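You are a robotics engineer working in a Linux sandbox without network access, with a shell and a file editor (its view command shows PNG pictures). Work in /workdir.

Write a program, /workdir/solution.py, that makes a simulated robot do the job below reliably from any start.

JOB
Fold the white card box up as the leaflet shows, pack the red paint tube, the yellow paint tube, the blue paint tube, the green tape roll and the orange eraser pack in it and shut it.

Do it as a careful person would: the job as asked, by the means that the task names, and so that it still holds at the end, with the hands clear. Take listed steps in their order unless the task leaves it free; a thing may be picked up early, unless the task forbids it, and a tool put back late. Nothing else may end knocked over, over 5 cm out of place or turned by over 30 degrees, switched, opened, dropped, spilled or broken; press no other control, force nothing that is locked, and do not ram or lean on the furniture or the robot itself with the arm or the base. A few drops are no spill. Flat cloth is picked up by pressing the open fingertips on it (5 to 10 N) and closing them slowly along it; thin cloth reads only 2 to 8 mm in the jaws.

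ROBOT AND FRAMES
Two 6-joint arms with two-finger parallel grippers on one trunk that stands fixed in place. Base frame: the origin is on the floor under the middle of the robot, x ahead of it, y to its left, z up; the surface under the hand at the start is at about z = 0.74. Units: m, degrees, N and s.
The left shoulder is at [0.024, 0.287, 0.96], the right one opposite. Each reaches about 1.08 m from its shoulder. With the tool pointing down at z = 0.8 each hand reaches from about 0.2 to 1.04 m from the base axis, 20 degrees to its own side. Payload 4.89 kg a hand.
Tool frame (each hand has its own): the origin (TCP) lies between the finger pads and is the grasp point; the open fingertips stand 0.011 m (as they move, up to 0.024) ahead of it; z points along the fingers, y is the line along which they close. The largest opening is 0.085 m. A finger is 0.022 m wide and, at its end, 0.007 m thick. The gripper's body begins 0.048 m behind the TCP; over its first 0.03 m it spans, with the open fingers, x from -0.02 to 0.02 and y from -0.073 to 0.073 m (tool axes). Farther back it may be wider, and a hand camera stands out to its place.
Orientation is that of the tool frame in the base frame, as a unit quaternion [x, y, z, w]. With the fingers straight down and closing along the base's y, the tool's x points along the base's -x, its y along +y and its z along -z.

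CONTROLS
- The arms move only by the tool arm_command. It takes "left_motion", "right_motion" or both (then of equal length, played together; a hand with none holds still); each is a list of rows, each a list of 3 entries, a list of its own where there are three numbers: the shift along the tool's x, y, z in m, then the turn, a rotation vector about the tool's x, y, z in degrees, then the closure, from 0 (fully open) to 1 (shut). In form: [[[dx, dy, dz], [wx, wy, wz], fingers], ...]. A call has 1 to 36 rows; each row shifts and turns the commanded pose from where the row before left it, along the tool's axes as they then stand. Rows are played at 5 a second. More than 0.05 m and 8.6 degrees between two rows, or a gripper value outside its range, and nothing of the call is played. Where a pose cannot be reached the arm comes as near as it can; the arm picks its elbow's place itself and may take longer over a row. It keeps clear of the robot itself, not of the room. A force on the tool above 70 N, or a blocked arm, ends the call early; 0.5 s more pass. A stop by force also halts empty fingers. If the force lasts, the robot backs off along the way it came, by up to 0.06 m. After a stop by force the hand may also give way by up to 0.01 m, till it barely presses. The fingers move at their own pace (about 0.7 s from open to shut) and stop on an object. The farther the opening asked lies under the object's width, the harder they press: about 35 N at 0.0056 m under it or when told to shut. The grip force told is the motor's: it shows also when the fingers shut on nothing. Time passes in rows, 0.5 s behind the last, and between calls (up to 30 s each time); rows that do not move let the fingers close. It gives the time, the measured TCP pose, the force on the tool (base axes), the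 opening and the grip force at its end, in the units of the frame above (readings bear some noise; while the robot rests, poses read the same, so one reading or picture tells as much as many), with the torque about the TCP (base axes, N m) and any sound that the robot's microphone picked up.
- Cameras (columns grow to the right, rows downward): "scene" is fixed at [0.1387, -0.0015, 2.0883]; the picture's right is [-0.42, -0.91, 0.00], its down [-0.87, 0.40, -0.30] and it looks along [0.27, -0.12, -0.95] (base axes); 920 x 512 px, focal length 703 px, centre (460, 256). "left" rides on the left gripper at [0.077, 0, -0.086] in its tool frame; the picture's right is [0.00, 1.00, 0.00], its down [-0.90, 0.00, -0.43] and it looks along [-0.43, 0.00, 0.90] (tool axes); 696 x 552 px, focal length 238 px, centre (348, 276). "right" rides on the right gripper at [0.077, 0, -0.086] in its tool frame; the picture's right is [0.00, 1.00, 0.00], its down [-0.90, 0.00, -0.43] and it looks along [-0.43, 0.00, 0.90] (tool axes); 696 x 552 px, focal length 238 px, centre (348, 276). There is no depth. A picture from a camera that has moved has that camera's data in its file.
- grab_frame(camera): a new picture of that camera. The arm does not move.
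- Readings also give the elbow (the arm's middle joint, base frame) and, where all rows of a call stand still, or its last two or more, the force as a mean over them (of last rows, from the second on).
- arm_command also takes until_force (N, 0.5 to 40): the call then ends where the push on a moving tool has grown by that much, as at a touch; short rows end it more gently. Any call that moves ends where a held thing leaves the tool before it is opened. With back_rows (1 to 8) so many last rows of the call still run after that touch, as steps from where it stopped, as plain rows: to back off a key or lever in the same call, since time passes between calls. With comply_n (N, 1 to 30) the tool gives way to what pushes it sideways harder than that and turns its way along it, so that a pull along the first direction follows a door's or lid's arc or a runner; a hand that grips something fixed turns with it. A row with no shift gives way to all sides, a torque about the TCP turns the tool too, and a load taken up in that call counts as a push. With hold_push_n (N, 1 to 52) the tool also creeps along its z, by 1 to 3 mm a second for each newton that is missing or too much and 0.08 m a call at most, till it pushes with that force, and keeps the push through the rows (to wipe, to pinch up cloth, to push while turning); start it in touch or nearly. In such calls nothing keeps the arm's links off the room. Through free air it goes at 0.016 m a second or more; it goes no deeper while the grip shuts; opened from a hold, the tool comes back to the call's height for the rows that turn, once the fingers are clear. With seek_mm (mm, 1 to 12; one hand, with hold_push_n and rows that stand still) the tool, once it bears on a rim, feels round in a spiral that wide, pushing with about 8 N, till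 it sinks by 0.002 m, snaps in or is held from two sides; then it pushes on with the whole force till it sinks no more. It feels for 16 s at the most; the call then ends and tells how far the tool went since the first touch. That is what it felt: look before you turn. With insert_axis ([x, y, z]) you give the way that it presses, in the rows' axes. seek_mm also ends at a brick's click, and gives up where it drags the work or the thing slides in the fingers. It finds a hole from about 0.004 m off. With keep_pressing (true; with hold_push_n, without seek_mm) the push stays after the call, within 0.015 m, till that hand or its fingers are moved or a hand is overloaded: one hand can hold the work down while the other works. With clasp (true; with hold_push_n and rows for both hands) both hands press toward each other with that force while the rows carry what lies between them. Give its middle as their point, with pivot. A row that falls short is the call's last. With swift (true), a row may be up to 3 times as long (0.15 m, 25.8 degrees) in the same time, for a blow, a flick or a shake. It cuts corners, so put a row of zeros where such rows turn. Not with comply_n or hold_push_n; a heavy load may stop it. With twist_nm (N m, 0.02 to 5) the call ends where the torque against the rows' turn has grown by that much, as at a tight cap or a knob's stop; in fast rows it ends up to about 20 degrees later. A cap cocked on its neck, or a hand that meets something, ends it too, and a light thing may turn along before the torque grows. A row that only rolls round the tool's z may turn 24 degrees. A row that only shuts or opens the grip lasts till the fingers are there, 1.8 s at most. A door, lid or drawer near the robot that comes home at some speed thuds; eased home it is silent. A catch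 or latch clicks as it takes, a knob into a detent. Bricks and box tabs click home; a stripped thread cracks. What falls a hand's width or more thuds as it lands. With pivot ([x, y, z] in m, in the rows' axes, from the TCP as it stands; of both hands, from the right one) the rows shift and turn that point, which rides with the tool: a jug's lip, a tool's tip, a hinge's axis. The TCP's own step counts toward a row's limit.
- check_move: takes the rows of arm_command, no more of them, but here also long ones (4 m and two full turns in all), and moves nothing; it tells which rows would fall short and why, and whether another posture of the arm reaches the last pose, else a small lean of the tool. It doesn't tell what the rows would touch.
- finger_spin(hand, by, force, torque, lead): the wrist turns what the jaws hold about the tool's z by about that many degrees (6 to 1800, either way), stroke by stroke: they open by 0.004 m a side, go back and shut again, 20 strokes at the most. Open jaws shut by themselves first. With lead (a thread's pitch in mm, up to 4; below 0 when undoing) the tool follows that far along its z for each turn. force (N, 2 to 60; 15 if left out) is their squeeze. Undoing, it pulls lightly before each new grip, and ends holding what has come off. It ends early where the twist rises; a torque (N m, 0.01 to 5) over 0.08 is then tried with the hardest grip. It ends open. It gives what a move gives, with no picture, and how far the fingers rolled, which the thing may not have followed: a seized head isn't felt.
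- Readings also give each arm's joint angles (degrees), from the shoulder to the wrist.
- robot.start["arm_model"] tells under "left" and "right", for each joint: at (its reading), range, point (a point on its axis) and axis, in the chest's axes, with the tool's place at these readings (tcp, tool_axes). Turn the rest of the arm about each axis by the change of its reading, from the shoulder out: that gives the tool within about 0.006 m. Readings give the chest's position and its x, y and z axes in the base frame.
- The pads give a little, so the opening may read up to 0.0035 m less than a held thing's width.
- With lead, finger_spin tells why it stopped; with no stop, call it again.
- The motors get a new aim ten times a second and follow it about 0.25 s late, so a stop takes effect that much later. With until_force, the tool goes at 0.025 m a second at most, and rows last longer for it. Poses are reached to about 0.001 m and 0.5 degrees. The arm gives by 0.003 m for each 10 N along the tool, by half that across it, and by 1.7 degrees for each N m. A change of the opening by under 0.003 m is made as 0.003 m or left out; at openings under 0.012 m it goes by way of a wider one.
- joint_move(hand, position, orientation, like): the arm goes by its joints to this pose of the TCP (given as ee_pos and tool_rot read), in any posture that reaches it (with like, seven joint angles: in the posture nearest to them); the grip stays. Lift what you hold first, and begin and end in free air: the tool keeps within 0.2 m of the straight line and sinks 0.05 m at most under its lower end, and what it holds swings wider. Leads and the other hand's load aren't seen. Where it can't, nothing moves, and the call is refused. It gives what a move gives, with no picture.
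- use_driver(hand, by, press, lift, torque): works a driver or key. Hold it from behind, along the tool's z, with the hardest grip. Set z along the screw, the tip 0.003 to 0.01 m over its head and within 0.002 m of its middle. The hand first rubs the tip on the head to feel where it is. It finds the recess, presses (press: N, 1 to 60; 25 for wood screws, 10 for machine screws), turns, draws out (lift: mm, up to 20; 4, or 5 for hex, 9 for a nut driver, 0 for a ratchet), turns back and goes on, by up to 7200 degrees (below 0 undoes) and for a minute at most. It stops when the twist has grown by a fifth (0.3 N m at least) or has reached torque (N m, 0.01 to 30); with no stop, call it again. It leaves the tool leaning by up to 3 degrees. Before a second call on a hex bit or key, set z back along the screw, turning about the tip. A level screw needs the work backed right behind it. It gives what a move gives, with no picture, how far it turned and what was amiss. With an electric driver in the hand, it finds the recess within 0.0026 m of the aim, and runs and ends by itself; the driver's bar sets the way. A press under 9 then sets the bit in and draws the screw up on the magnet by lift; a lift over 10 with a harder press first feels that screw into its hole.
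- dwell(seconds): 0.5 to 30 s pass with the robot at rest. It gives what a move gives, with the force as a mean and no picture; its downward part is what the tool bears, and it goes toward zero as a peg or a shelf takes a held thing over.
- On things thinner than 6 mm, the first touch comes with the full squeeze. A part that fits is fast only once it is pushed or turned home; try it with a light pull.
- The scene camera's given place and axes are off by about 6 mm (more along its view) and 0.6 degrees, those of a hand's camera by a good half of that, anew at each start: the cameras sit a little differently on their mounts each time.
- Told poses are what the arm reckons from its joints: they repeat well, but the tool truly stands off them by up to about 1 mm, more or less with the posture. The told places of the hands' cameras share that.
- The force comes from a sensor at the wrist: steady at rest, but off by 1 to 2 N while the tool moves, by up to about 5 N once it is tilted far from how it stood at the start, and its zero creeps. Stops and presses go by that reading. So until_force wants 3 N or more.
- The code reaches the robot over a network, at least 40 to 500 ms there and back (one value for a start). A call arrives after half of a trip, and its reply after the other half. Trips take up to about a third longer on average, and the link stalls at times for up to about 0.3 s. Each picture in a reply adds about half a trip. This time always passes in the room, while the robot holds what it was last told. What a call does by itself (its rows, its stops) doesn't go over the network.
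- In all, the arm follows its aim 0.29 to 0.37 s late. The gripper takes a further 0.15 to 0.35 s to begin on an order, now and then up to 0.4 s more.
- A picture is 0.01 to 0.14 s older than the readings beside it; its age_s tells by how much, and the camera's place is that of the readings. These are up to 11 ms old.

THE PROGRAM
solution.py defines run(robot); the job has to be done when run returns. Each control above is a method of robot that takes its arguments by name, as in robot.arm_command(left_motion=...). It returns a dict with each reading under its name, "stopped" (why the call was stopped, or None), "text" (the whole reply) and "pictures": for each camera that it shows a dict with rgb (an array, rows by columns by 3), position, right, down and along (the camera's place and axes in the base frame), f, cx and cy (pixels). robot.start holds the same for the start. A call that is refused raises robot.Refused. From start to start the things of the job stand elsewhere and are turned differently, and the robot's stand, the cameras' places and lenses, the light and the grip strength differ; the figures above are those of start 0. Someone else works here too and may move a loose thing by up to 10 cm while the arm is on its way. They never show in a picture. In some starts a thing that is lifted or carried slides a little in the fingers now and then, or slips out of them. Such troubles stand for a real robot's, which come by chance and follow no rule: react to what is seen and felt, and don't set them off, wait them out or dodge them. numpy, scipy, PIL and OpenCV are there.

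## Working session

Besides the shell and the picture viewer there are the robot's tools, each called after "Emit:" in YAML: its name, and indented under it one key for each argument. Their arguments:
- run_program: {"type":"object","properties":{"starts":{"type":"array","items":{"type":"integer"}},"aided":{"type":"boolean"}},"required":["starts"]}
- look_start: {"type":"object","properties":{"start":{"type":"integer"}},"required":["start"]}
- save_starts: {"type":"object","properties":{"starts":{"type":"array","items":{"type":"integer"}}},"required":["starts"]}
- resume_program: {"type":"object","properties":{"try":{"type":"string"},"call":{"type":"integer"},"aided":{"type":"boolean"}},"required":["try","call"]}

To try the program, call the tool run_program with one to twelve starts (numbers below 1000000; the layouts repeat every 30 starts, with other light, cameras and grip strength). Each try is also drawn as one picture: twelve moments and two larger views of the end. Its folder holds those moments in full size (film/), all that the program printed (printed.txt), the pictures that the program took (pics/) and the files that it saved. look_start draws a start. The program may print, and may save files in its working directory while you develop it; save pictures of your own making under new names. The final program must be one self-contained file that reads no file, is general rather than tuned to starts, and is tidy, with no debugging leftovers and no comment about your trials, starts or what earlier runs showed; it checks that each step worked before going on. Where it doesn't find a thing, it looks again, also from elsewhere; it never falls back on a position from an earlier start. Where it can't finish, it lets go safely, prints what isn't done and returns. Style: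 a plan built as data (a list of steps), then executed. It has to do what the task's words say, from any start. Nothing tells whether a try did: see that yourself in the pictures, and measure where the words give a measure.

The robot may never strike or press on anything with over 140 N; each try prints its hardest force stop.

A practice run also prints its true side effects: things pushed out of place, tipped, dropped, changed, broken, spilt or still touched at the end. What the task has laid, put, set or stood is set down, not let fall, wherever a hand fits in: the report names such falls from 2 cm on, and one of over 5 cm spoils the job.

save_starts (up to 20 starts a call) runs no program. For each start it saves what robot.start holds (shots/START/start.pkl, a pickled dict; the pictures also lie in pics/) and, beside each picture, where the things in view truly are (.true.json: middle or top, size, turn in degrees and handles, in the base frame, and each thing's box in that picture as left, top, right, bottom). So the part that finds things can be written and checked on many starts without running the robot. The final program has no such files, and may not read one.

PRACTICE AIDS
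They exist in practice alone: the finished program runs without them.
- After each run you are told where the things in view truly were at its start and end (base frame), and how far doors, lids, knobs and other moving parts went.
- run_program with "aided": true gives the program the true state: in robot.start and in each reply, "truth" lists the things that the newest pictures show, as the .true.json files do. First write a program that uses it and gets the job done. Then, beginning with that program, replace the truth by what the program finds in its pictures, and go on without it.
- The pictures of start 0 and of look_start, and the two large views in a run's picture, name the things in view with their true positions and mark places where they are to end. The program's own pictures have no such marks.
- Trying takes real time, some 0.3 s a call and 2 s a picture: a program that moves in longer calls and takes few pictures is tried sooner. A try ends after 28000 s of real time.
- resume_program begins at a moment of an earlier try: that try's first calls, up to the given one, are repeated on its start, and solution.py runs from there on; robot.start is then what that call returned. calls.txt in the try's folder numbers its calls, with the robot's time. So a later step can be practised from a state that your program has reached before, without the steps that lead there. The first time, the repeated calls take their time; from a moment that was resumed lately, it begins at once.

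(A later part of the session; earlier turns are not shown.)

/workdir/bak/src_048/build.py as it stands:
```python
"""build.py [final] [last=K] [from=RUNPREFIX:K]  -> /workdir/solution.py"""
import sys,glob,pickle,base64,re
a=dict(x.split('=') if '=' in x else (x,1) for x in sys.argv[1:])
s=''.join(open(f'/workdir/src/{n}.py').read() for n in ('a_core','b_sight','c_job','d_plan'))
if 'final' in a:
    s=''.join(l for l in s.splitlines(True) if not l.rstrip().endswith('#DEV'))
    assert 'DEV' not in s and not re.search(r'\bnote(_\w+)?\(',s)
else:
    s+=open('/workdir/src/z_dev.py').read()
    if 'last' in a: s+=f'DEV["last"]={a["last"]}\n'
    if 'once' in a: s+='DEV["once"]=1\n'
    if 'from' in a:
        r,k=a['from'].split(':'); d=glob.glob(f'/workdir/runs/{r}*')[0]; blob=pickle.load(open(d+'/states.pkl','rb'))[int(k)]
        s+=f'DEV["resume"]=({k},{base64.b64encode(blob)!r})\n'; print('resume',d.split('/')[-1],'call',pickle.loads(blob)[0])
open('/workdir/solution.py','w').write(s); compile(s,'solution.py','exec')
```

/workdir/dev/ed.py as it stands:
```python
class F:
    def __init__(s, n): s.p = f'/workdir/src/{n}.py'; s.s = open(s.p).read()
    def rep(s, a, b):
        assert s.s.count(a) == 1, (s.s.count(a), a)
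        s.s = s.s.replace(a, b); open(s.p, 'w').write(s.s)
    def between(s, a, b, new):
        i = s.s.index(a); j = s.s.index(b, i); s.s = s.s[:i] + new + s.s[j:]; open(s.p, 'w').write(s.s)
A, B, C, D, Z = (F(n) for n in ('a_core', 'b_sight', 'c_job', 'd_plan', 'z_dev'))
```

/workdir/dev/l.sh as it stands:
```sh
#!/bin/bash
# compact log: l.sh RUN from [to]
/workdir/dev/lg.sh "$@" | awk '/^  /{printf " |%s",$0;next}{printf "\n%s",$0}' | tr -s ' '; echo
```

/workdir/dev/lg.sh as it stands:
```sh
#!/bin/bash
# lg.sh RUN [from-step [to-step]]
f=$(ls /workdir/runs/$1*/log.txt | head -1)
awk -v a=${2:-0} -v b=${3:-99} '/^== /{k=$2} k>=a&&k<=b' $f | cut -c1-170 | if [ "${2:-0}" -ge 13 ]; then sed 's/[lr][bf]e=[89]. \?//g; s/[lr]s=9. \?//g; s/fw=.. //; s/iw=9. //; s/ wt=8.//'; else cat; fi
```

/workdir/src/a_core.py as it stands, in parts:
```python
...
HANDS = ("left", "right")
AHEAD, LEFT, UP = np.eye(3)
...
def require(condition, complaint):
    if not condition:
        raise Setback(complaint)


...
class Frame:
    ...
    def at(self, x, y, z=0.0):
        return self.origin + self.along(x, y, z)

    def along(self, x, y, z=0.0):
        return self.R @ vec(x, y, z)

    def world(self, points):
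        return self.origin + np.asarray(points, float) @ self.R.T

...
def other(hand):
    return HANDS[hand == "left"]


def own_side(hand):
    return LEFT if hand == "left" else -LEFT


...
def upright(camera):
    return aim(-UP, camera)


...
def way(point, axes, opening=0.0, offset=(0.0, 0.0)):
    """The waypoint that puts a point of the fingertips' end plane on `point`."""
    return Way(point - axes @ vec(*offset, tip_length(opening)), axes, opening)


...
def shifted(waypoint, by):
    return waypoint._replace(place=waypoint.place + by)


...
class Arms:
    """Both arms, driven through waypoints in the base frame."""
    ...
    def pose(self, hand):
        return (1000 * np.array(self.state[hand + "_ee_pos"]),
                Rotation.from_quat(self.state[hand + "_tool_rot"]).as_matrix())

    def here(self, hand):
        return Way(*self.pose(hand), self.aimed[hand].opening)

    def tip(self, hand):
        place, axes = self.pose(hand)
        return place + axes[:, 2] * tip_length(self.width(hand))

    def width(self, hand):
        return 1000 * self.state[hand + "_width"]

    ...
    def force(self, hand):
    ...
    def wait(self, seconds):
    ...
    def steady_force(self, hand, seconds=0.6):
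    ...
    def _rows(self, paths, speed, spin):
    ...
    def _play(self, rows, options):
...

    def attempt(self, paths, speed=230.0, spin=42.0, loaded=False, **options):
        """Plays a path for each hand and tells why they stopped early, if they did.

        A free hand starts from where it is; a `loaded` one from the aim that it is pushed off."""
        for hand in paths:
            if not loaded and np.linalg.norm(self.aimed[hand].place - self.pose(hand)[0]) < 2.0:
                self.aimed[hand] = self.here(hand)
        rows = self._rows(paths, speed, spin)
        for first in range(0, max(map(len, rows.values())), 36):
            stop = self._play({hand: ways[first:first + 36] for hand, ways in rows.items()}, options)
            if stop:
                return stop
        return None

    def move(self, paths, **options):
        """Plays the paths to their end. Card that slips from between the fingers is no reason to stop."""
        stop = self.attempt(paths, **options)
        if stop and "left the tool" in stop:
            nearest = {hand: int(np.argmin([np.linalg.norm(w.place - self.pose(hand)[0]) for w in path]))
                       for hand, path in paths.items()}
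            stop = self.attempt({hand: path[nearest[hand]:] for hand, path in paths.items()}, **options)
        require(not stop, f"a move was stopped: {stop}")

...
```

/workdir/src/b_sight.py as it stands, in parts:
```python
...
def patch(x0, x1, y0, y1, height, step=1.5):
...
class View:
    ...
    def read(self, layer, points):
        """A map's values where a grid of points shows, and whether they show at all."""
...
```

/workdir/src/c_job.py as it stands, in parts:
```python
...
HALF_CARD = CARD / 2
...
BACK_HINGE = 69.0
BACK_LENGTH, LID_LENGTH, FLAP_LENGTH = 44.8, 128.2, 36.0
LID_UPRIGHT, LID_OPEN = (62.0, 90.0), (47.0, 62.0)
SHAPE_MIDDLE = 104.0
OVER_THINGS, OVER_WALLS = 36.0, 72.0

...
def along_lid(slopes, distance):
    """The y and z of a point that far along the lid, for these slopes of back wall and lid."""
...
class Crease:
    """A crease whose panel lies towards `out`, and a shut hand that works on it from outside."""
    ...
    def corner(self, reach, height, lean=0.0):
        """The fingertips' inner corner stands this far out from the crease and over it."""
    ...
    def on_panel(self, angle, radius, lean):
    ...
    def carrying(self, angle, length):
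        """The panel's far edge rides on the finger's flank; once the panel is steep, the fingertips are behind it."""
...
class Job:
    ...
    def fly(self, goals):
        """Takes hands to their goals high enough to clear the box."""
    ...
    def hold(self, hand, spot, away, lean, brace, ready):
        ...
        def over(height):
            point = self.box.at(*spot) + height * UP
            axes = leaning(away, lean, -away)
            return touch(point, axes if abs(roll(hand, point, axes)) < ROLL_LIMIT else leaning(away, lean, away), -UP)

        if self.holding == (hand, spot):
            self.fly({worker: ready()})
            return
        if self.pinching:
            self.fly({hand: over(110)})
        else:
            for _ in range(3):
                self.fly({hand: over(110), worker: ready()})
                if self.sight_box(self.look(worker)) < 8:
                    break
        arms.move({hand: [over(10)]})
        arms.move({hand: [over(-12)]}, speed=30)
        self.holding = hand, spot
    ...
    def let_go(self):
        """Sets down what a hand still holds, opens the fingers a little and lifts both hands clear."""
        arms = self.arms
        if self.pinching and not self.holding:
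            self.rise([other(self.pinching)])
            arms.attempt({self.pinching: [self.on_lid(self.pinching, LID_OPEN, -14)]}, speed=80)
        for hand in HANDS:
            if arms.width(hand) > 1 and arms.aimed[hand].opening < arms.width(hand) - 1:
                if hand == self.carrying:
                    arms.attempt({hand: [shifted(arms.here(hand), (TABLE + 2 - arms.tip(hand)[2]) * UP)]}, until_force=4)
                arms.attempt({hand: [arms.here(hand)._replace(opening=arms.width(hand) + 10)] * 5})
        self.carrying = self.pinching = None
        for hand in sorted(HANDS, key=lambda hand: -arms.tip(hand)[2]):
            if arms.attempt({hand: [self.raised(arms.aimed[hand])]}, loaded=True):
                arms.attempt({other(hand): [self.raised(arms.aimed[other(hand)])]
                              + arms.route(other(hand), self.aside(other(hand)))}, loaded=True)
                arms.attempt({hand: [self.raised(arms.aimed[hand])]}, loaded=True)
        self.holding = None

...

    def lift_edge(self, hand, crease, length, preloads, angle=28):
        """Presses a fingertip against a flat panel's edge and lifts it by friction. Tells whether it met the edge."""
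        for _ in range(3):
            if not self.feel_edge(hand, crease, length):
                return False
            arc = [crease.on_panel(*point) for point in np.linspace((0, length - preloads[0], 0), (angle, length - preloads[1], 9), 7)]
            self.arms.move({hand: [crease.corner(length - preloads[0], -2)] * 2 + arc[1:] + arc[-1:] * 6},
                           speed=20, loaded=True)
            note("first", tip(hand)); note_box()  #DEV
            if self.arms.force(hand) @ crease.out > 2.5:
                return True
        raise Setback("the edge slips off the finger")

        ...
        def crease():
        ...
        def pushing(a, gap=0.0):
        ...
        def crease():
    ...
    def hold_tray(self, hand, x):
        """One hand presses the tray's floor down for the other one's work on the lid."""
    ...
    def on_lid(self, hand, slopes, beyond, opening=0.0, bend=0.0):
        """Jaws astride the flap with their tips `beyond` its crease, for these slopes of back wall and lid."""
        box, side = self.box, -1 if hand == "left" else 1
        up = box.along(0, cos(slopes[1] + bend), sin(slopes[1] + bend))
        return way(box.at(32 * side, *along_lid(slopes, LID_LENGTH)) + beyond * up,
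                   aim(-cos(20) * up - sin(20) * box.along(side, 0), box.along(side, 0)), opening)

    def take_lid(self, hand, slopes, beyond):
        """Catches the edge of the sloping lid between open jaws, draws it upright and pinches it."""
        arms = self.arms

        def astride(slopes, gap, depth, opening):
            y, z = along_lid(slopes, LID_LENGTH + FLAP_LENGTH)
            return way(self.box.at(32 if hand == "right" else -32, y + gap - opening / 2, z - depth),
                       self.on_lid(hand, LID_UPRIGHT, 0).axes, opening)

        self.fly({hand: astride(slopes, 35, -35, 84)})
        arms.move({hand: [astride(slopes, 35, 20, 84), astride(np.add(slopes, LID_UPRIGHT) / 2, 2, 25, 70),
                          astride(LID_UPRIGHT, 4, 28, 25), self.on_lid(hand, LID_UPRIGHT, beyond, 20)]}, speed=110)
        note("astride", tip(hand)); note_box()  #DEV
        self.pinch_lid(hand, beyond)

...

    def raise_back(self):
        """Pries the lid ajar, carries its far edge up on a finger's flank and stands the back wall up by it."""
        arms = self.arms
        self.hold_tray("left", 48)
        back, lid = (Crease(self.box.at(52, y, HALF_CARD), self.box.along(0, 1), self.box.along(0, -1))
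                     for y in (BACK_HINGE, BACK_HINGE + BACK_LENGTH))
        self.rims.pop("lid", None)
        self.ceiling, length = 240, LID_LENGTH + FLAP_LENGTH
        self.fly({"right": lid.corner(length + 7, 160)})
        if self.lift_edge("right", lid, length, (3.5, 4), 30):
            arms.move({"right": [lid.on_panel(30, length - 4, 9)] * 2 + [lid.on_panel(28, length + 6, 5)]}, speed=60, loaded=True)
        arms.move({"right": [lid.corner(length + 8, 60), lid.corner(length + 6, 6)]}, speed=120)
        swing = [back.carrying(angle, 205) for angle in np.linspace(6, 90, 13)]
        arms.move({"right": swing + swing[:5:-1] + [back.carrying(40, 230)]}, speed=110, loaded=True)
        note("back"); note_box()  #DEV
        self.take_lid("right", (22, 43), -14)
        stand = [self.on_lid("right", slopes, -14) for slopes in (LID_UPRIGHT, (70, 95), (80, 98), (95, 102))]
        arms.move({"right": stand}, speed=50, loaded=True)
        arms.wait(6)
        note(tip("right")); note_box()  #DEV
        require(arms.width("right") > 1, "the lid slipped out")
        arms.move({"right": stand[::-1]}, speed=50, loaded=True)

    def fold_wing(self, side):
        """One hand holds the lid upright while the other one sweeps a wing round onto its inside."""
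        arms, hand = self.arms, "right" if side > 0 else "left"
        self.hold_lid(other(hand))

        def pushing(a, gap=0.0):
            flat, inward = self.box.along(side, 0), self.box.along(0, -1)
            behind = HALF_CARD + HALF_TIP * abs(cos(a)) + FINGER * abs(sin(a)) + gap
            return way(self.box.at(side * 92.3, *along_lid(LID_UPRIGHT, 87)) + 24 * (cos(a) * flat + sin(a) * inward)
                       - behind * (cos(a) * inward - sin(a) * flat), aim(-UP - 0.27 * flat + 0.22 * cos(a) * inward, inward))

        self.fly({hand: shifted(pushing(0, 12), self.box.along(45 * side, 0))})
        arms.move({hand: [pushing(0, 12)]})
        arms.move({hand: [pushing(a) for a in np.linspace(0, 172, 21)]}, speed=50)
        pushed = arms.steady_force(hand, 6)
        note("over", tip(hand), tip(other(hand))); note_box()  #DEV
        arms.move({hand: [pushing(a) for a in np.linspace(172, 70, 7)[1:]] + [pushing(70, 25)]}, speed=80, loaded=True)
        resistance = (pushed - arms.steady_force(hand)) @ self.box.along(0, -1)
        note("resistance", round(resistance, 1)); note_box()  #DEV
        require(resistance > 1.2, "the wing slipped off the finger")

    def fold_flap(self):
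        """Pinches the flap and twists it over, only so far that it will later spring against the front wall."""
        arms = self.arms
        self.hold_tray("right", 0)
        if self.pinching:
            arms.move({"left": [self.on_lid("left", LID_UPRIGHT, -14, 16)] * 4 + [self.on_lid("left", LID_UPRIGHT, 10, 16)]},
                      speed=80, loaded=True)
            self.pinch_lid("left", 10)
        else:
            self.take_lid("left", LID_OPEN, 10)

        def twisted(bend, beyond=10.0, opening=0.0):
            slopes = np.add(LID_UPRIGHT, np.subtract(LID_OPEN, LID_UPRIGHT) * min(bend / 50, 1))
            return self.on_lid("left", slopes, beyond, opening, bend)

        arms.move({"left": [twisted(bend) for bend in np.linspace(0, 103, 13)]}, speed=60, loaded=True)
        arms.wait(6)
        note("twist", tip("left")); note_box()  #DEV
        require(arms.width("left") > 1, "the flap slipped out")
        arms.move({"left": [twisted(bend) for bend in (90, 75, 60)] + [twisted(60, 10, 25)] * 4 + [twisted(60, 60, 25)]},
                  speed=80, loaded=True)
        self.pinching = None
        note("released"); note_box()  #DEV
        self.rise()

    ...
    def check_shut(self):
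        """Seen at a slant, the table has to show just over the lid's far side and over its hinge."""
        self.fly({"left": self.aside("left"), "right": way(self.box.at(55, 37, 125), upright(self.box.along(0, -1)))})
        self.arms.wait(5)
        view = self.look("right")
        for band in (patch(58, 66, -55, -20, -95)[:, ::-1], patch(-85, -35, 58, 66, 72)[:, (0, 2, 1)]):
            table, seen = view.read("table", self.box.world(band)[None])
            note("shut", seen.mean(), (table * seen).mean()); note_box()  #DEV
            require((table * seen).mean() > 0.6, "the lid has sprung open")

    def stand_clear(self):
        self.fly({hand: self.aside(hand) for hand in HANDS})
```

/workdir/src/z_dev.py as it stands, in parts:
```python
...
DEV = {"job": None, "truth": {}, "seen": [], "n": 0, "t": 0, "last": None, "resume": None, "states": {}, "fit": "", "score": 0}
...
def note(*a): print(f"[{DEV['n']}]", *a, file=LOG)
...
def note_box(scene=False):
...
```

```bash
cd /workdir; dev/l.sh 061_start0 11 13 | cut -c1-260 | tail -32; grep -h "!!" runs/06*/log.txt | cut -d' ' -f3- | sed 's/row [0-9]*/row N/; s/[0-9.]* N/X N/' | sort | uniq -c | sort -rn | head -20
```

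```text
== 11 fold and lock the front wall @call 163 t=310
[167] sight n106/111 eig24 bare0.00 bloat-0.14 rms0.21 | true (-0.7 -0.0 -0.1) lbe=92 lfe=90 ls=81 rbe=94 rfe=89 rs=82
[170] hold right r tip(-39.0 0.1 6.5) e(-0.9 -0.2 10.8) F(1.0 4.2 22.5) w0.0
[172] sight n98/111 eig23 bare0.00 bloat-0.28 rms0.26 | true (-1.0 0.2 -0.1) lbe=92 lfe=90 ls=81 rbe=94 rfe=89 rs=82
[174] feel 3.5 l tip(0.2 -174.9 0.1) e(0.3 -2.8 0.6) F(-0.6 -7.4 -0.4) w0.0
[174] hinge [ 0. -68.3 1.5]
[175] first l tip(0.6 -160.6 40.9) e(0.7 -3.2 1.6) F(1.2 -7.9 2.1) w0.0 | true (-1.0 0.2 -0.1) fw=11 iw=14 lbe=92 lfe=90 ls=81 rbe=94 rfe=89 wt=19
[177] second l tip(0.2 -140.4 55.8) e(0.2 -0.9 -0.4) F(1.2 -1.8 0.1) w0.0 | true (-1.0 0.2 -0.1) fw=32 iw=11 lbe=92 lfe=90 ls=81 rbe=94 rfe=89 wt=18
[179] lifted l tip(-0.1 -119.5 69.5) e(-0.2 -0.3 -0.8) F(1.5 -0.3 -0.5) w0.0 | true (-1.0 0.2 -0.1) fw=53 iw=7 lbe=92 lfe=90 ls=81 rbe=94 rfe=89 wt=14
[181] ajar 1.3 | true (-1.0 0.2 -0.1) fw=26 iw=1 lbe=92 lfe=90 ls=81 rbe=94 rfe=89 wt=7
[183] front up l tip(24.4 -77.5 79.9) e(0.5 -0.4 -0.5) F(0.3 -0.9 -0.5) w0.0 | true (-1.0 0.2 -0.1) fw=83 iw=6 lbe=92 lfe=90 ls=81 rbe=94 rfe=89 wt=13
[184] rolled l tip(23.8 -40.0 58.7) e(-0.0 -0.0 2.7) F(1.7 1.5 5.3) w0.0 | true (-1.0 0.2 -0.1) fw=92 iw=13 lbe=92 lfe=104 ls=82 rfe=103 rs=82 wt=58
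[185] straddled l tip(23.6 -55.2 12.9) e(-0.3 0.2 0.8) F(0.4 2.0 4.3) w31.0 | true (-1.0 0.2 -0.1) fw=91 iw=47 lbe=92 lfe=92 ls=92 rfe=92 rs=92 wt=99
[186] closing l tip(24.0 -58.2 12.3) e(-0.0 -0.7 0.3) F(-0.6 -0.7 1.5) w24.8 | true (-1.0 0.2 -0.1) fw=90 iw=57 lbe=92 lfe=92 ls=92 rfe=92 rs=92 wt=98
[187] closing l tip(23.9 -59.1 12.4) e(-0.2 0.3 -1.1) F(-0.7 2.1 -1.1) w23.0 | true (-1.0 0.2 -0.1) fw=89 iw=60 lbe=92 lfe=90 ls=91 rfe=90 rs=92 wt=98
[188] closing l tip(24.3 -60.8 13.1) e(0.4 0.5 -2.6) F(-2.3 2.0 -4.8) w21.2 | true (-1.3 -0.7 -0.1) fw=89 iw=68 lbe=92 lfe=90 ls=89 rfe=90 rs=91 wt=92
[189] closing l tip(24.4 -63.1 14.3) e(0.5 -0.2 -2.7) F(-0.1 -1.2 -7.1) w16.9 | true (-1.3 -0.7 -0.1) fw=89 iw=90 lbe=92 lfe=90 ls=88 rfe=90 rs=91 wt=78
[190] !! stopped in row 3 (left hand): the held thing left the tool; the commanded pose is now the measured one 
[191] closing l tip(24.0 -64.8 18.1) e(-0.0 -0.4 0.1) F(0.1 0.2 -0.6) w12.2 | true (-1.0 0.2 0.9) fw=90 iw=100 lbe=92 lfe=90 ls=89 rfe=90 rs=90 wt=79
[192] closing l tip(24.0 -65.7 18.1) e(-0.0 0.1 0.1) F(-0.4 1.9 -0.7) w10.1 | true (-0.0 -0.1 -0.1) fw=90 iw=100 lbe=92 lfe=90 ls=89 rfe=90 rs=90 wt=80
[193] !! heard: click, click
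[193] pushed l tip(23.3 -66.0 17.0) e(-0.6 -0.1 10.0) F(5.0 4.1 19.3) w9.7 | true (-1.0 0.2 -0.1) fw=90 iw=100 lbe=92 lfe=90 ls=89 rfe=90 rs=90 wt=81
[195] pressed l tip(23.7 -65.3 48.4) e(-0.3 -0.2 7.4) F(3.7 2.5 13.5) w0.0 | true (-1.0 0.2 -0.1) fw=89 iw=98 lbe=92 lfe=90 ls=89 rfe=90 rs=90 wt=81
== 12 clear the way for the lid @call 196 t=385 | red (414.6 237.0 198.0) 0.65 true (-1.0 1.4 0.0) z0 tilt0 | yel (662.6 174.0 30.0) 0.49 true (-0.7 -1.9 -1.0) z0 tilt0 | blu (547.6 192.0 264.0) 0.50 true (-0.2 1.4 0.0) z0 tilt0 | gre (588.6 -352.0 0.0) 0.96 t
== 13 square the tray up @call 202 t=396
[205] sight n127/139 eig27 bare0.00 bloat0.99 rms0.45 | true (-2.3 -1.3 0.0) fw=89 iw=98 lbe=92 lfe=90 ls=89 rbe=94 rfe=90 rs=90 wt=81
[208] pinch r tip(-1.3 -67.3 41.4) e(-1.4 -1.1 11.5) F(0.8 0.9 -1.0) w10.1
[213] sight n125/142 eig23 bare0.00 bloat0.07 rms0.34 | true (-1.2 2.4 0.5) fw=89 iw=98 lbe=92 lfe=90 ls=89 rbe=94 rfe=90 rs=90 wt=81
      4 stopped in rowX N (left hand): the force on the tool changed by as much as was asked; the commanded pose now lies on the row's line, as far along as t 
      4  right hand out of reach, approached as far as the arm can: rowX N (row 1: the arm would meet the other arm; short by 0.031 m and 0.0 degrees)
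      4  heard: click, click
      2 stopped in rowX N (left hand): the held thing left the tool; the commanded pose is now the measured one 
      1 stopped in rowX N (right hand): the force on the tool passed its limit at 86 N (the readings are from after the stop); the commanded pose is now the m 
      1 stopped in rowX N (right hand): the force on the tool changed by as much as was asked; the commanded pose now lies on the row's line, as far along as  
      1  right hand out of reach, approached as far as the arm can: rowX N (row 2: the arm would meet the other arm; short by 0.028 m and 0.0 degrees)
      1  right hand out of reach, approached as far as the arm can: rowX N (row 13: the arm would meet the other arm; short by 0.004 m and 0.0 degrees)
      1  left hand out of reach, approached as far as the arm can: rowX N (row 9: joint 3 at its end (1 is at the shoulder); short by 0.007 m and 8.0 degrees)
```

```bash
cd /workdir/dev
python3 - <<'E'
from ed import *
A.between('    def attempt(self, paths', '    def move(self, paths', '''    def _off_aim(self, hand):
        return np.linalg.norm(self.aimed[hand].place - self.pose(hand)[0])

    def _lost_aim(self, hand):
        """Whether a hand stands farther off its aim than the force on it explains."""
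        return self._off_aim(hand) > 3 + np.linalg.norm(self.force(hand)) / 2

    def attempt(self, paths, speed=230.0, spin=42.0, loaded=False, **options):
        """Plays a path for each hand and tells why they stopped early, if they did.

        A free hand starts from where it is; a `loaded` one from the aim that it is pushed off.
        A stop also ends the push of a hand that stands still, so that push is taken up again."""
        for hand in paths:
            if self._lost_aim(hand) or not loaded and self._off_aim(hand) < 2:
                self.aimed[hand] = self.here(hand)
        rows = self._rows(paths, speed, spin)
        for first in range(0, max(map(len, rows.values())), 36):
            stop = self._play({hand: ways[first:first + 36] for hand, ways in rows.items()}, options)
            if stop:
                for hand in set(HANDS) - set(paths):
                    if self._lost_aim(hand):
                        note("restore", hand)  #DEV
                        self.attempt({hand: [self.aimed[hand]]}, speed=30)
                return stop
        return None

''')
C.rep('''LID_UPRIGHT, LID_OPEN = (62.0, 90.0), (47.0, 62.0)
''','''LID_UPRIGHT, LID_OPEN = (62.0, 90.0), (47.0, 62.0)
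LID_PINCH, FLAP_PINCH, PINCH_OFFSET = -17.0, 10.0, 17.0
''')
C.rep("self.on_lid(self.pinching, LID_OPEN, -14)","self.on_lid(self.pinching, LID_OPEN, LID_PINCH)")
C.rep("box.at(32 * side, *along_lid(slopes, LID_LENGTH))","box.at(PINCH_OFFSET * side, *along_lid(slopes, LID_LENGTH))")
C.between('    def take_lid(self', '    def raise_back(self', '''    def take_lid(self, hand, slopes):
        """Catches the edge of the sloping lid between open jaws, draws it upright and pulls it straight.

        Tells how far beyond the flap's crease the fingertips have it."""
        arms = self.arms

        def astride(slopes, gap, depth, opening):
            y, z = along_lid(slopes, LID_LENGTH + FLAP_LENGTH)
            return way(self.box.at(-PINCH_OFFSET * own_side(hand)[1], y + gap - opening / 2, z - depth),
                       self.on_lid(hand, LID_UPRIGHT, 0).axes, opening)

        self.fly({hand: astride(slopes, 35, -35, 84)})
        arms.move({hand: [astride(slopes, 35, 20, 84), astride(np.add(slopes, LID_UPRIGHT) / 2, 2, 25, 70),
                          astride(LID_UPRIGHT, 4, 28, 25), self.on_lid(hand, LID_UPRIGHT, LID_PINCH, 20)]}, speed=110)
        note("astride", tip(hand)); note_box()  #DEV
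        self.pinch_lid(hand, LID_PINCH)
        slack = arms.here(hand)
        arms.attempt({hand: [shifted(slack, height * UP) for height in np.arange(1.5, 28, 1.5)]}, until_force=6)
        note("pulled", tip(hand), tip(other(hand))); note_box()  #DEV
        return LID_PINCH + arms.pose(hand)[0][2] - slack.place[2] - 2

    def pinch_lid(self, hand, beyond):
        self.arms.move({hand: [self.on_lid(hand, LID_UPRIGHT, beyond)] * 6})
        note("taken", tip(hand), self.arms.state[hand + "_finger_force"]); note_box()  #DEV
        require(self.arms.width(hand) > 1, "the lid is not between the fingers")
        self.pinching = hand

    def shift_pinch(self, hand, beyond):
        self.arms.move({hand: [self.arms.aimed[hand]._replace(opening=14)] * 4 + [self.on_lid(hand, LID_UPRIGHT, beyond, 14)]},
                       speed=80, loaded=True)
        self.pinch_lid(hand, beyond)

    def hold_lid(self, hand):
        """Has a hand hold the lid upright, taken over from the other hand or caught anew."""
        if self.pinching is None:
            self.hold_tray(other(hand), 0)
            self.take_lid(hand, LID_OPEN)
            self.shift_pinch(hand, LID_PINCH)
        elif self.pinching != hand:
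            self.fly({hand: self.on_lid(hand, LID_UPRIGHT, 60, 30)})
            self.arms.move({hand: [self.on_lid(hand, LID_UPRIGHT, LID_PINCH, 30)]}, speed=120)
            self.pinch_lid(hand, LID_PINCH)
            self.arms.move({other(hand): [self.on_lid(other(hand), LID_UPRIGHT, LID_PINCH, 22)] * 4
                            + [self.on_lid(other(hand), LID_UPRIGHT, 60, 22)]}, speed=120, loaded=True)

''')
C.rep('''        self.take_lid("right", (22, 43), -14)
        stand = [self.on_lid("right", slopes, -14) for slopes in (LID_UPRIGHT, (70, 95), (80, 98), (95, 102))]
''','''        beyond = self.take_lid("right", (22, 43))
        stand = [self.on_lid("right", slopes, beyond) for slopes in ((70, 95), (80, 98), (97, 102))]
''')
C.rep('''        arms.move({"right": stand[::-1]}, speed=50, loaded=True)
''','''        arms.move({"right": stand[::-1] + [self.on_lid("right", LID_UPRIGHT, beyond)]}, speed=50, loaded=True)
        self.shift_pinch("right", LID_PINCH)
''')
C.rep("along_lid(LID_UPRIGHT, 87)) + 24 * (","along_lid(LID_UPRIGHT, 85)) + 30 * (")
C.rep('''        arms.move({hand: [pushing(a) for a in np.linspace(0, 172, 21)]}, speed=50)
''','''        if DEV.get("slow"):  #DEV
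            for k in range(3): arms.move({hand: [pushing(a) for a in np.linspace(43 * k, 43 * k + 43, 6)]}, speed=50, loaded=True); note(43 * k + 43, tip(hand), tip(other(hand))); note_box()  #DEV
            arms.move({hand: [pushing(a) for a in np.linspace(129, 172, 6)]}, speed=50, loaded=True)  #DEV
        else:  #DEV
          pass  #DEV
        DEV.get("slow") or \\
        arms.move({hand: [pushing(a) for a in np.linspace(0, 172, 21)]}, speed=50)
'''.replace('''        else:  #DEV
          pass  #DEV
        DEV.get("slow") or \\
''','''        DEV.get("slow") or (  #DEV
''').replace("21)]}, speed=50)\n","21)]}, speed=50)\n        )  #DEV\n"))
C.rep('''        resistance = (pushed - arms.steady_force(hand)) @ self.box.along(0, -1)
        note("resistance", round(resistance, 1)); note_box()  #DEV
        require(resistance > 1.2, "the wing slipped off the finger")
''','''        resistance = (pushed - arms.steady_force(hand)) @ self.box.R
        note("resistance", resistance); note_box()  #DEV
        require(abs(resistance[0]) < 14, "the lid gave way instead of the wing")
        require(resistance[1] < -1, "the wing slipped off the finger")
''')
C.between('''        if self.pinching:
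            arms.move({"left": [self.on_lid("left", LID_UPRIGHT, -14, 16)]''','''        def twisted(bend''','''        if not self.pinching:
            self.take_lid("left", LID_OPEN)
        self.shift_pinch("left", FLAP_PINCH)

''')
C.rep("def twisted(bend, beyond=10.0, opening=0.0)","def twisted(bend, beyond=FLAP_PINCH, opening=0.0)")
C.rep("[twisted(60, 10, 25)] * 4","[twisted(60, FLAP_PINCH, 25)] * 4")
C.rep('''            require((table * seen).mean() > 0.6, "the lid has sprung open")
''','''            require((table * seen).mean() > 0.6, "the lid has sprung open")
        tape, seen = view.read("green", self.box.world(patch(-85, 85, -55, 55, 20))[None])
        note("tape", seen.mean(), (tape * seen).mean())  #DEV
        require((tape * seen).mean() < 0.01, "the things still show")
''')
E
sed -i "s/    if 'once' in a: s+='DEV\[\"once\"\]=1\\\\n'/&\n    if 'slow' in a: s+='DEV[\"slow\"]=1\\\\n'/" ../src/build.py; tail -8 ../src/build.py
sed -i 's|sed .s/\[lr\]\[bf\]e=.*; else|sed "s/[lr][bf]e=[89]. \\?//g; s/ [lr]s=[89].//g; s/fw=[89]. //; s/iw=[89]. //; s/ wt=[89].//"; else|' lg.sh; cat lg.sh
cat > sum.sh <<'E'
#!/bin/bash
# sum.sh RUNPREFIX : failures and stops per start
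for d in /workdir/runs/$1*; do echo "## $(basename $d) $(grep '^== ' $d/log.txt | tail -1 | cut -c1-70)"
awk '/^== /{k=$2} /FAILED|restore/{print "  s" k, substr($0,1,110)} /!!/&&!/heard: click|as was asked/{sub(/; the commanded.*/,""); print "  s" k, substr($0,1,150)}' $d/log.txt | head -${2:-12}; done
E
chmod +x sum.sh; cd ..; python3 src/build.py slow from=061_start21:14; python3 src/build.py final >/dev/null && python3 src/build.py slow last=18 from=061_start21:14
```

```text
    s+=open('/workdir/src/z_dev.py').read()
    if 'last' in a: s+=f'DEV["last"]={a["last"]}\n'
    if 'once' in a: s+='DEV["once"]=1\n'
    if 'slow' in a: s+='DEV["slow"]=1\n'
    if 'from' in a:
        r,k=a['from'].split(':'); d=glob.glob(f'/workdir/runs/{r}*')[0]; blob=pickle.load(open(d+'/states.pkl','rb'))[int(k)]
        s+=f'DEV["resume"]=({k},{base64.b64encode(blob)!r})\n'; print('resume',d.split('/')[-1],'call',pickle.loads(blob)[0])
open('/workdir/solution.py','w').write(s); compile(s,'solution.py','exec')
#!/bin/bash
# lg.sh RUN [from-step [to-step]]
f=$(ls /workdir/runs/$1*/log.txt | head -1)
awk -v a=${2:-0} -v b=${3:-99} '/^== /{k=$2} k>=a&&k<=b' $f | cut -c1-170 | if [ "${2:-0}" -ge 13 ]; then sed "s/[lr][bf]e=[89]. \?//g; s/ [lr]s=[89].//g; s/fw=[89]. //; s/iw=[89]. //; s/ wt=[89].//"; else cat; fi
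resume 061_start21 call 294
resume 061_start21 call 294
```

Emit:
resume_program:
  try: "061_start21"
  call: 294
  aided: true

```text
start 21: the program ran to its end; ended at 846 s after 84 calls; force stops 0; side effects: none; picture: runs/063_start21/film.png
truly, at the start (base frame, m): white card box middle [0.641, 0.149, 0.741], turned 18.0 degrees; red paint tube middle [0.343, 0.23, 0.75], turned -96.0 degrees; white card box inside top [0.64, 0.151, 0.743], turned 18.0 degrees; yellow paint tube middle [0.403, 0.101, 0.75], turned -122.0 degrees; blue paint tube middle [0.391, 0.323, 0.75], turned 158.0 degrees; green tape roll middle [0.375, -0.126, 0.749], turned -55.0 degrees; orange eraser pack middle [0.477, -0.071, 0.749], turned -170.0 degrees; brass post bar middle [0.592, 0.462, 0.778], turned -90.0 degrees; leather washer middle [0.535, 0.462, 0.758], turned 90.0 degrees; leather washer middle [0.485, 0.462, 0.758], turned 90.0 degrees; fittings board middle [0.495, 0.462, 0.749], turned -90.0 degrees; red journal section middle [0.549, 0.605, 0.756], turned -90.0 degrees; brass thumb nut middle [0.435, 0.462, 0.754], turned 90.0 degrees; white card box lid flap middle [0.562, 0.397, 0.742], turned to 0.0 degrees (shut 90.0, open 0.0); pink journal section middle [0.637, 0.605, 0.756], turned -90.0 degrees; purple journal section middle [0.461, 0.605, 0.756], turned -90.0 degrees
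truly, at the end (base frame, m): white card box middle [0.45, 0.037, 0.742], turned -90.0 degrees; red paint tube middle [0.45, -0.203, 0.75], turned -96.0 degrees; white card box inside top [0.451, 0.037, 0.743], turned -90.0 degrees; yellow paint tube middle [0.367, -0.221, 0.75], turned -123.0 degrees; green tape roll middle [0.533, -0.231, 0.749], turned 124.0 degrees; orange eraser pack middle [0.634, -0.214, 0.749], turned -172.0 degrees; white card box wall top middle [0.384, 0.037, 0.787], turned to 83.2 degrees (shut 90.0, open 0.0); white card box right side middle [0.449, -0.06, 0.764], turned to 90.2 degrees (shut 90.0, open 0.0); white card box inner wall middle [0.388, 0.037, 0.765], turned to 95.8 degrees (shut 90.0, open 0.0); white card box front wall middle [0.38, 0.037, 0.764], turned to 89.4 degrees (shut 90.0, open 0.0); white card box lid flap middle [0.709, 0.035, 0.755], turned to 1.2 degrees (shut 90.0, open 0.0); white card box right back ear middle [0.513, -0.035, 0.764], turned to 94.6 degrees (shut 90.0, open 0.0); white card box right lid wing middle [0.63, -0.073, 0.748], turned to 0.1 degrees (shut 90.0, open 0.0); white card box lid middle [0.628, 0.036, 0.747], turned to 5.2 degrees (shut 90.0, open 0.0); white card box left side middle [0.45, 0.133, 0.764], turned to 90.5 degrees (shut 90.0, open 0.0); white card box left back ear middle [0.515, 0.107, 0.764], turned to 91.6 degrees (shut 90.0, open 0.0)
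truly, parts that move: white card box lid flap turns from 90 (shut) to 0 (open) degrees: 0 at the start, -0.1 to 3.4 on the way, 1.2 at the end; white card box lid turns from 90 (shut) to 0 (open) degrees: -0 at the start, -0 to 5.2 on the way, 5.2 at the end; white card box back wall turns from 90 (shut) to 0 (open) degrees: 0 at the start, 0 to 10 on the way, 0 at the end; white card box left lid wing turns from 90 (shut) to 0 (open) degrees: 0 at the start, 0 to 0 on the way, 0 at the end; white card box left back ear turns from 90 (shut) to 0 (open) degrees: 0 at the start, -39.3 to 156.3 on the way, 91.6 at the end; white card box right lid wing turns from 90 (shut) to 0 (open) degrees: 0 at the start, 0 to 0.1 on the way, 0.1 at the end; white card box front wall turns from 90 (shut) to 0 (open) degrees: -0 at the start, -0 to 92.1 on the way, 89.4 at the end; white card box wall top turns from 90 (shut) to 0 (open) degrees: -0 at the start, -0 to 98.4 on the way, 83.2 at the end
stand the back wall and the lid up: the edge slips off the finger
stand the back wall and the lid up: the edge slips off the finger
stand the back wall and the lid up: the edge slips off the finger
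stand the back wall and the lid up: the edge slips off the finger
Not done: stand the back wall and the lid up; fold the lid's left wing; fold the lid's right wing; fold the lid's flap; pack the red paint tube; pack the yellow paint tube; pack the blue paint tube; pack the green tape roll; pack the orange eraser pack; check that all five things are in the box; shut the lid; take the hands away
```

```bash
cd /workdir; dev/l.sh 063_start21 14 14 | cut -c1-220 | head -24
```

```text
== 14 stand the back wall and the lid up @call 294 t=629
[297] sight n91/110 eig30 bare0.00 bloat0.70 rms0.21 | true (-1.1 -1.0 -0.4) 
[300] hold left l tip(56.5 -17.6 8.9) e(-0.5 1.7 11.4) F(0.6 -3.9 31.0) w0.0
[302] sight n80/110 eig22 bare0.00 bloat0.64 rms0.21 | true (-1.6 -1.3 -0.4) 
[306] feel 3.5 r tip(52.3 288.6 0.1) e(0.3 2.8 0.6) F(-1.8 9.7 -0.3) w0.0
[306] hinge [ 52. 113.1 1.5]
[307] first r tip(52.1 264.5 79.2) e(0.1 0.8 0.6) F(0.1 2.4 -0.2) w0.0 | true (-1.6 -1.3 -0.4) bw=6 lf=3
[309] feel 3.5 r tip(52.1 287.9 0.3) e(0.1 2.9 0.8) F(-2.2 9.7 0.5) w0.0
[309] hinge [ 52. 112.5 1.5]
[310] first r tip(52.5 263.1 78.8) e(0.6 0.3 0.2) F(-0.7 0.6 -0.2) w0.0 | true (-1.6 -1.3 -0.4) bw=10 lf=1
[312] feel 3.5 r tip(52.3 287.8 0.5) e(0.3 3.5 1.0) F(-1.2 9.3 0.2) w0.0
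[312] hinge [ 52. 112.5 1.5]
[313] first r tip(52.1 263.3 79.2) e(0.2 0.4 0.6) F(0.3 0.3 -0.6) w0.0 | true (-1.6 -1.3 -0.4) bw=10 lf=1
[313] FAILED the edge slips off the finger
[318] sight n64/80 eig11 bare0.00 bloat0.59 rms0.21 | true (-1.7 -1.1 -0.2) 
[321] hold left l tip(57.1 -18.3 9.0) e(-0.0 0.5 11.5) F(1.0 -3.3 31.2) w0.0
[323] sight n54/80 eig13 bare0.00 bloat0.27 rms0.22 | true (-2.2 -0.8 -0.3) 
[327] feel 3.5 r tip(52.6 288.3 0.1) e(0.6 2.5 0.6) F(-0.8 6.4 1.2) w0.0
[327] hinge [ 52. 112.8 1.5]
[328] first r tip(51.9 263.6 78.8) e(-0.1 0.2 0.2) F(0.1 -0.6 -1.2) w0.0 | true (-2.2 -0.8 -0.3) bw=10 lf=1
[330] feel 3.5 r tip(52.6 288.5 0.5) e(0.6 3.7 1.0) F(-2.0 11.2 0.5) w0.0
[330] hinge [ 52. 113. 1.5]
[331] first r tip(51.7 263.7 78.8) e(-0.3 0.2 0.2) F(0.2 0.6 -0.5) w0.0 | true (-2.2 -0.8 -0.3) bw=10 lf=1
```

```bash
cd /workdir/dev; python3 - <<'E'
from ed import *
C.rep("LID_UPRIGHT, LID_OPEN = (62.0, 90.0), (47.0, 62.0)","LID_UPRIGHT, LID_OPEN, LID_LOW = (62.0, 90.0), (47.0, 62.0), (22.0, 43.0)")
C.rep('''    def lift_edge(self, hand, crease, length, preloads, angle=28):
        """Presses a fingertip against a flat panel's edge and lifts it by friction. Tells whether it met the edge."""
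''','''    def lift_edge(self, hand, crease, length, preloads, angle=28):
        """Presses a fingertip against a flat panel's edge and lifts it by friction. Tells whether it met the edge.

        The lid is so long that its weight on the finger cannot be felt."""
''')
C.rep("            if self.arms.force(hand) @ crease.out > 2.5:\n                return True\n        raise","            if length > LID_LENGTH or self.arms.force(hand) @ crease.out > 2.5:\n                return True\n        raise")
C.between('    def take_lid(self', '    def fold_wing(self', '''    def pinch_lid(self, hand, beyond):
        """Shuts the jaws on the upright lid and tells whether it is between them."""
        self.arms.move({hand: [self.on_lid(hand, LID_UPRIGHT, beyond)] * 6})
        note("taken", tip(hand), self.arms.state[hand + "_finger_force"]); note_box()  #DEV
        if self.arms.width(hand) > 1:
            self.pinching = hand
        return self.arms.width(hand) > 1

    def catch_lid(self, hand, rests=(LID_OPEN, LID_LOW)):
        """Catches the lid's edge between open jaws at one of its resting slopes and draws it upright."""
        def astride(slopes, gap, depth, opening):
            y, z = along_lid(slopes, LID_LENGTH + FLAP_LENGTH)
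            return way(self.box.at(-PINCH_OFFSET * own_side(hand)[1], y + gap - opening / 2, z - depth),
                       self.on_lid(hand, LID_UPRIGHT, 0).axes, opening)

        for rest in rests:
            self.fly({hand: astride(rest, 35, -35, 84)})
            self.arms.move({hand: [astride(rest, 35, 20, 84), astride(np.add(rest, LID_UPRIGHT) / 2, 2, 25, 70),
                                   astride(LID_UPRIGHT, 4, 28, 25), self.on_lid(hand, LID_UPRIGHT, LID_PINCH, 20)]}, speed=110)
            note("astride", tip(hand)); note_box()  #DEV
            if self.pinch_lid(hand, LID_PINCH):
                return True
        return False

    def straighten_lid(self, hand):
        """Pulls the pinched lid up until it is taut, and tells how far beyond the flap's crease the fingertips are."""
        arms, slack = self.arms, self.arms.here(hand)
        arms.attempt({hand: [shifted(slack, height * UP) for height in np.arange(1.5, 28, 1.5)]}, until_force=6)
        note("pulled", tip(hand), tip(other(hand))); note_box()  #DEV
        return LID_PINCH + arms.pose(hand)[0][2] - slack.place[2] - 2

    def shift_pinch(self, hand, beyond):
        self.arms.move({hand: [self.arms.aimed[hand]._replace(opening=14)] * 4 + [self.on_lid(hand, LID_UPRIGHT, beyond, 14)]},
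                       speed=80, loaded=True)
        require(self.pinch_lid(hand, beyond), "the lid slipped out")

    def hold_lid(self, hand):
        """Has a hand hold the lid upright, taken over from the other hand or caught anew."""
        if self.pinching is None:
            self.hold_tray(other(hand), 0)
            require(self.catch_lid(hand), "the lid is not between the fingers")
            self.straighten_lid(hand)
            self.shift_pinch(hand, LID_PINCH)
        elif self.pinching != hand:
            self.fly({hand: self.on_lid(hand, LID_UPRIGHT, 60, 30)})
            self.arms.move({hand: [self.on_lid(hand, LID_UPRIGHT, LID_PINCH, 30)]}, speed=120)
            require(self.pinch_lid(hand, LID_PINCH), "the lid is not between the fingers")
            self.arms.move({other(hand): [self.on_lid(other(hand), LID_UPRIGHT, LID_PINCH, 22)] * 4
                            + [self.on_lid(other(hand), LID_UPRIGHT, 60, 22)]}, speed=120, loaded=True)

    def swing_lid(self):
        """Pries the flat lid ajar and carries its far edge up on a finger's flank, so that it stays at a slope."""
        arms, length = self.arms, LID_LENGTH + FLAP_LENGTH
        back, lid = (Crease(self.box.at(52, y, HALF_CARD), self.box.along(0, 1), self.box.along(0, -1))
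                     for y in (BACK_HINGE, BACK_HINGE + BACK_LENGTH))
        self.rims.pop("lid", None)
        self.fly({"right": lid.corner(length + 7, 160)})
        if self.lift_edge("right", lid, length, (3.5, 4), 30):
            arms.move({"right": [lid.on_panel(30, length - 4, 9)] * 2 + [lid.on_panel(28, length + 6, 5)]}, speed=60, loaded=True)
        arms.move({"right": [lid.corner(length + 8, 60), lid.corner(length + 6, 6)]}, speed=120)
        swing = [back.carrying(angle, 205) for angle in np.linspace(6, 90, 13)]
        arms.move({"right": swing + swing[:5:-1] + [back.carrying(40, 230)]}, speed=110, loaded=True)
        note("back"); note_box()  #DEV

    def raise_back(self):
        """Takes the lid by its edge and stands the back wall up by it."""
        arms = self.arms
        self.hold_tray("left", 48)
        self.ceiling = 240
        if "lid" in self.rims or not self.catch_lid("right"):
            self.swing_lid()
            require(self.catch_lid("right", [LID_LOW]), "the lid is not between the fingers")
        beyond = self.straighten_lid("right")
        stand = [self.on_lid("right", slopes, beyond) for slopes in (LID_UPRIGHT, (70, 95), (80, 98), (97, 102))]
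        arms.move({"right": stand[1:]}, speed=50, loaded=True)
        arms.wait(6)
        note(tip("right")); note_box()  #DEV
        arms.move({"right": stand[::-1]}, speed=50, loaded=True)
        self.shift_pinch("right", LID_PINCH)

''')
C.rep('''        if not self.pinching:
            self.take_lid("left", LID_OPEN)
''','''        if not self.pinching:
            require(self.catch_lid("left"), "the lid is not between the fingers")
            self.straighten_lid("left")
''')
E
cd ..; python3 src/build.py slow last=18 from=061_start21:14
```

```text
resume 061_start21 call 294
```

Emit:
resume_program:
  try: "061_start21"
  call: 294
  aided: true

```text
start 21: the program ran to its end; ended at 801 s after 63 calls; force stops 0; side effects: none; picture: runs/064_start21/film.png
truly, at the start (base frame, m): white card box middle [0.641, 0.149, 0.741], turned 18.0 degrees; red paint tube middle [0.343, 0.23, 0.75], turned -96.0 degrees; white card box inside top [0.64, 0.151, 0.743], turned 18.0 degrees; yellow paint tube middle [0.403, 0.101, 0.75], turned -122.0 degrees; blue paint tube middle [0.391, 0.323, 0.75], turned 158.0 degrees; green tape roll middle [0.375, -0.126, 0.749], turned -55.0 degrees; orange eraser pack middle [0.477, -0.071, 0.749], turned -170.0 degrees; brass post bar middle [0.592, 0.462, 0.778], turned -90.0 degrees; leather washer middle [0.535, 0.462, 0.758], turned 90.0 degrees; leather washer middle [0.485, 0.462, 0.758], turned 90.0 degrees; fittings board middle [0.495, 0.462, 0.749], turned -90.0 degrees; red journal section middle [0.549, 0.605, 0.756], turned -90.0 degrees; brass thumb nut middle [0.435, 0.462, 0.754], turned 90.0 degrees; white card box lid flap middle [0.562, 0.397, 0.742], turned to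 0.0 degrees (shut 90.0, open 0.0); pink journal section middle [0.637, 0.605, 0.756], turned -90.0 degrees; purple journal section middle [0.461, 0.605, 0.756], turned -90.0 degrees
truly, at the end (base frame, m): white card box middle [0.443, 0.033, 0.741], turned -90.0 degrees; red paint tube middle [0.45, -0.203, 0.75], turned -96.0 degrees; white card box inside top [0.445, 0.033, 0.743], turned -90.0 degrees; yellow paint tube middle [0.367, -0.221, 0.75], turned -123.0 degrees; blue paint tube middle [0.358, 0.383, 0.75], turned 157.0 degrees; green tape roll middle [0.533, -0.231, 0.749], turned 124.0 degrees; orange eraser pack middle [0.634, -0.214, 0.749], turned -172.0 degrees; white card box lid flap middle [0.602, 0.034, 0.896], turned to 60.4 degrees (shut 90.0, open 0.0); white card box left lid wing middle [0.566, 0.123, 0.835], turned to 98.6 degrees (shut 90.0, open 0.0); white card box lid middle [0.58, 0.034, 0.825], turned to 22.6 degrees (shut 90.0, open 0.0); white card box right lid wing middle [0.567, -0.057, 0.835], turned to 95.6 degrees (shut 90.0, open 0.0); white card box wall top middle [0.377, 0.033, 0.787], turned to 83.2 degrees (shut 90.0, open 0.0); white card box inner wall middle [0.381, 0.033, 0.765], turned to 95.8 degrees (shut 90.0, open 0.0); white card box front wall middle [0.374, 0.033, 0.764], turned to 89.4 degrees (shut 90.0, open 0.0); white card box left back ear middle [0.508, 0.104, 0.764], turned to 91.5 degrees (shut 90.0, open 0.0); white card box back wall middle [0.53, 0.034, 0.755], turned to 37.6 degrees (shut 90.0, open 0.0)
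truly, parts that move: white card box lid flap turns from 90 (shut) to 0 (open) degrees: 0 at the start, -7.9 to 104.1 on the way, 60.4 at the end; white card box wall top turns from 90 (shut) to 0 (open) degrees: 83.2 at the start, 83.2 to 83.2 on the way, 83.2 at the end; white card box inner wall turns from 90 (shut) to 0 (open) degrees: 95.8 at the start, 95.8 to 95.9 on the way, 95.8 at the end; white card box front wall turns from 90 (shut) to 0 (open) degrees: 89.4 at the start, 89.4 to 89.4 on the way, 89.4 at the end; white card box right front ear turns from 90 (shut) to 0 (open) degrees: 89.6 at the start, 89.6 to 89.6 on the way, 89.6 at the end; white card box left side turns from 90 (shut) to 0 (open) degrees: 90.5 at the start, 90.5 to 90.5 on the way, 90.5 at the end; white card box right side turns from 90 (shut) to 0 (open) degrees: 90.2 at the start, 90.2 to 90.2 on the way, 90.2 at the end; white card box right back ear turns from 90 (shut) to 0 (open) degrees: 94.7 at the start, 94.5 to 94.7 on the way, 94.5 at the end
```

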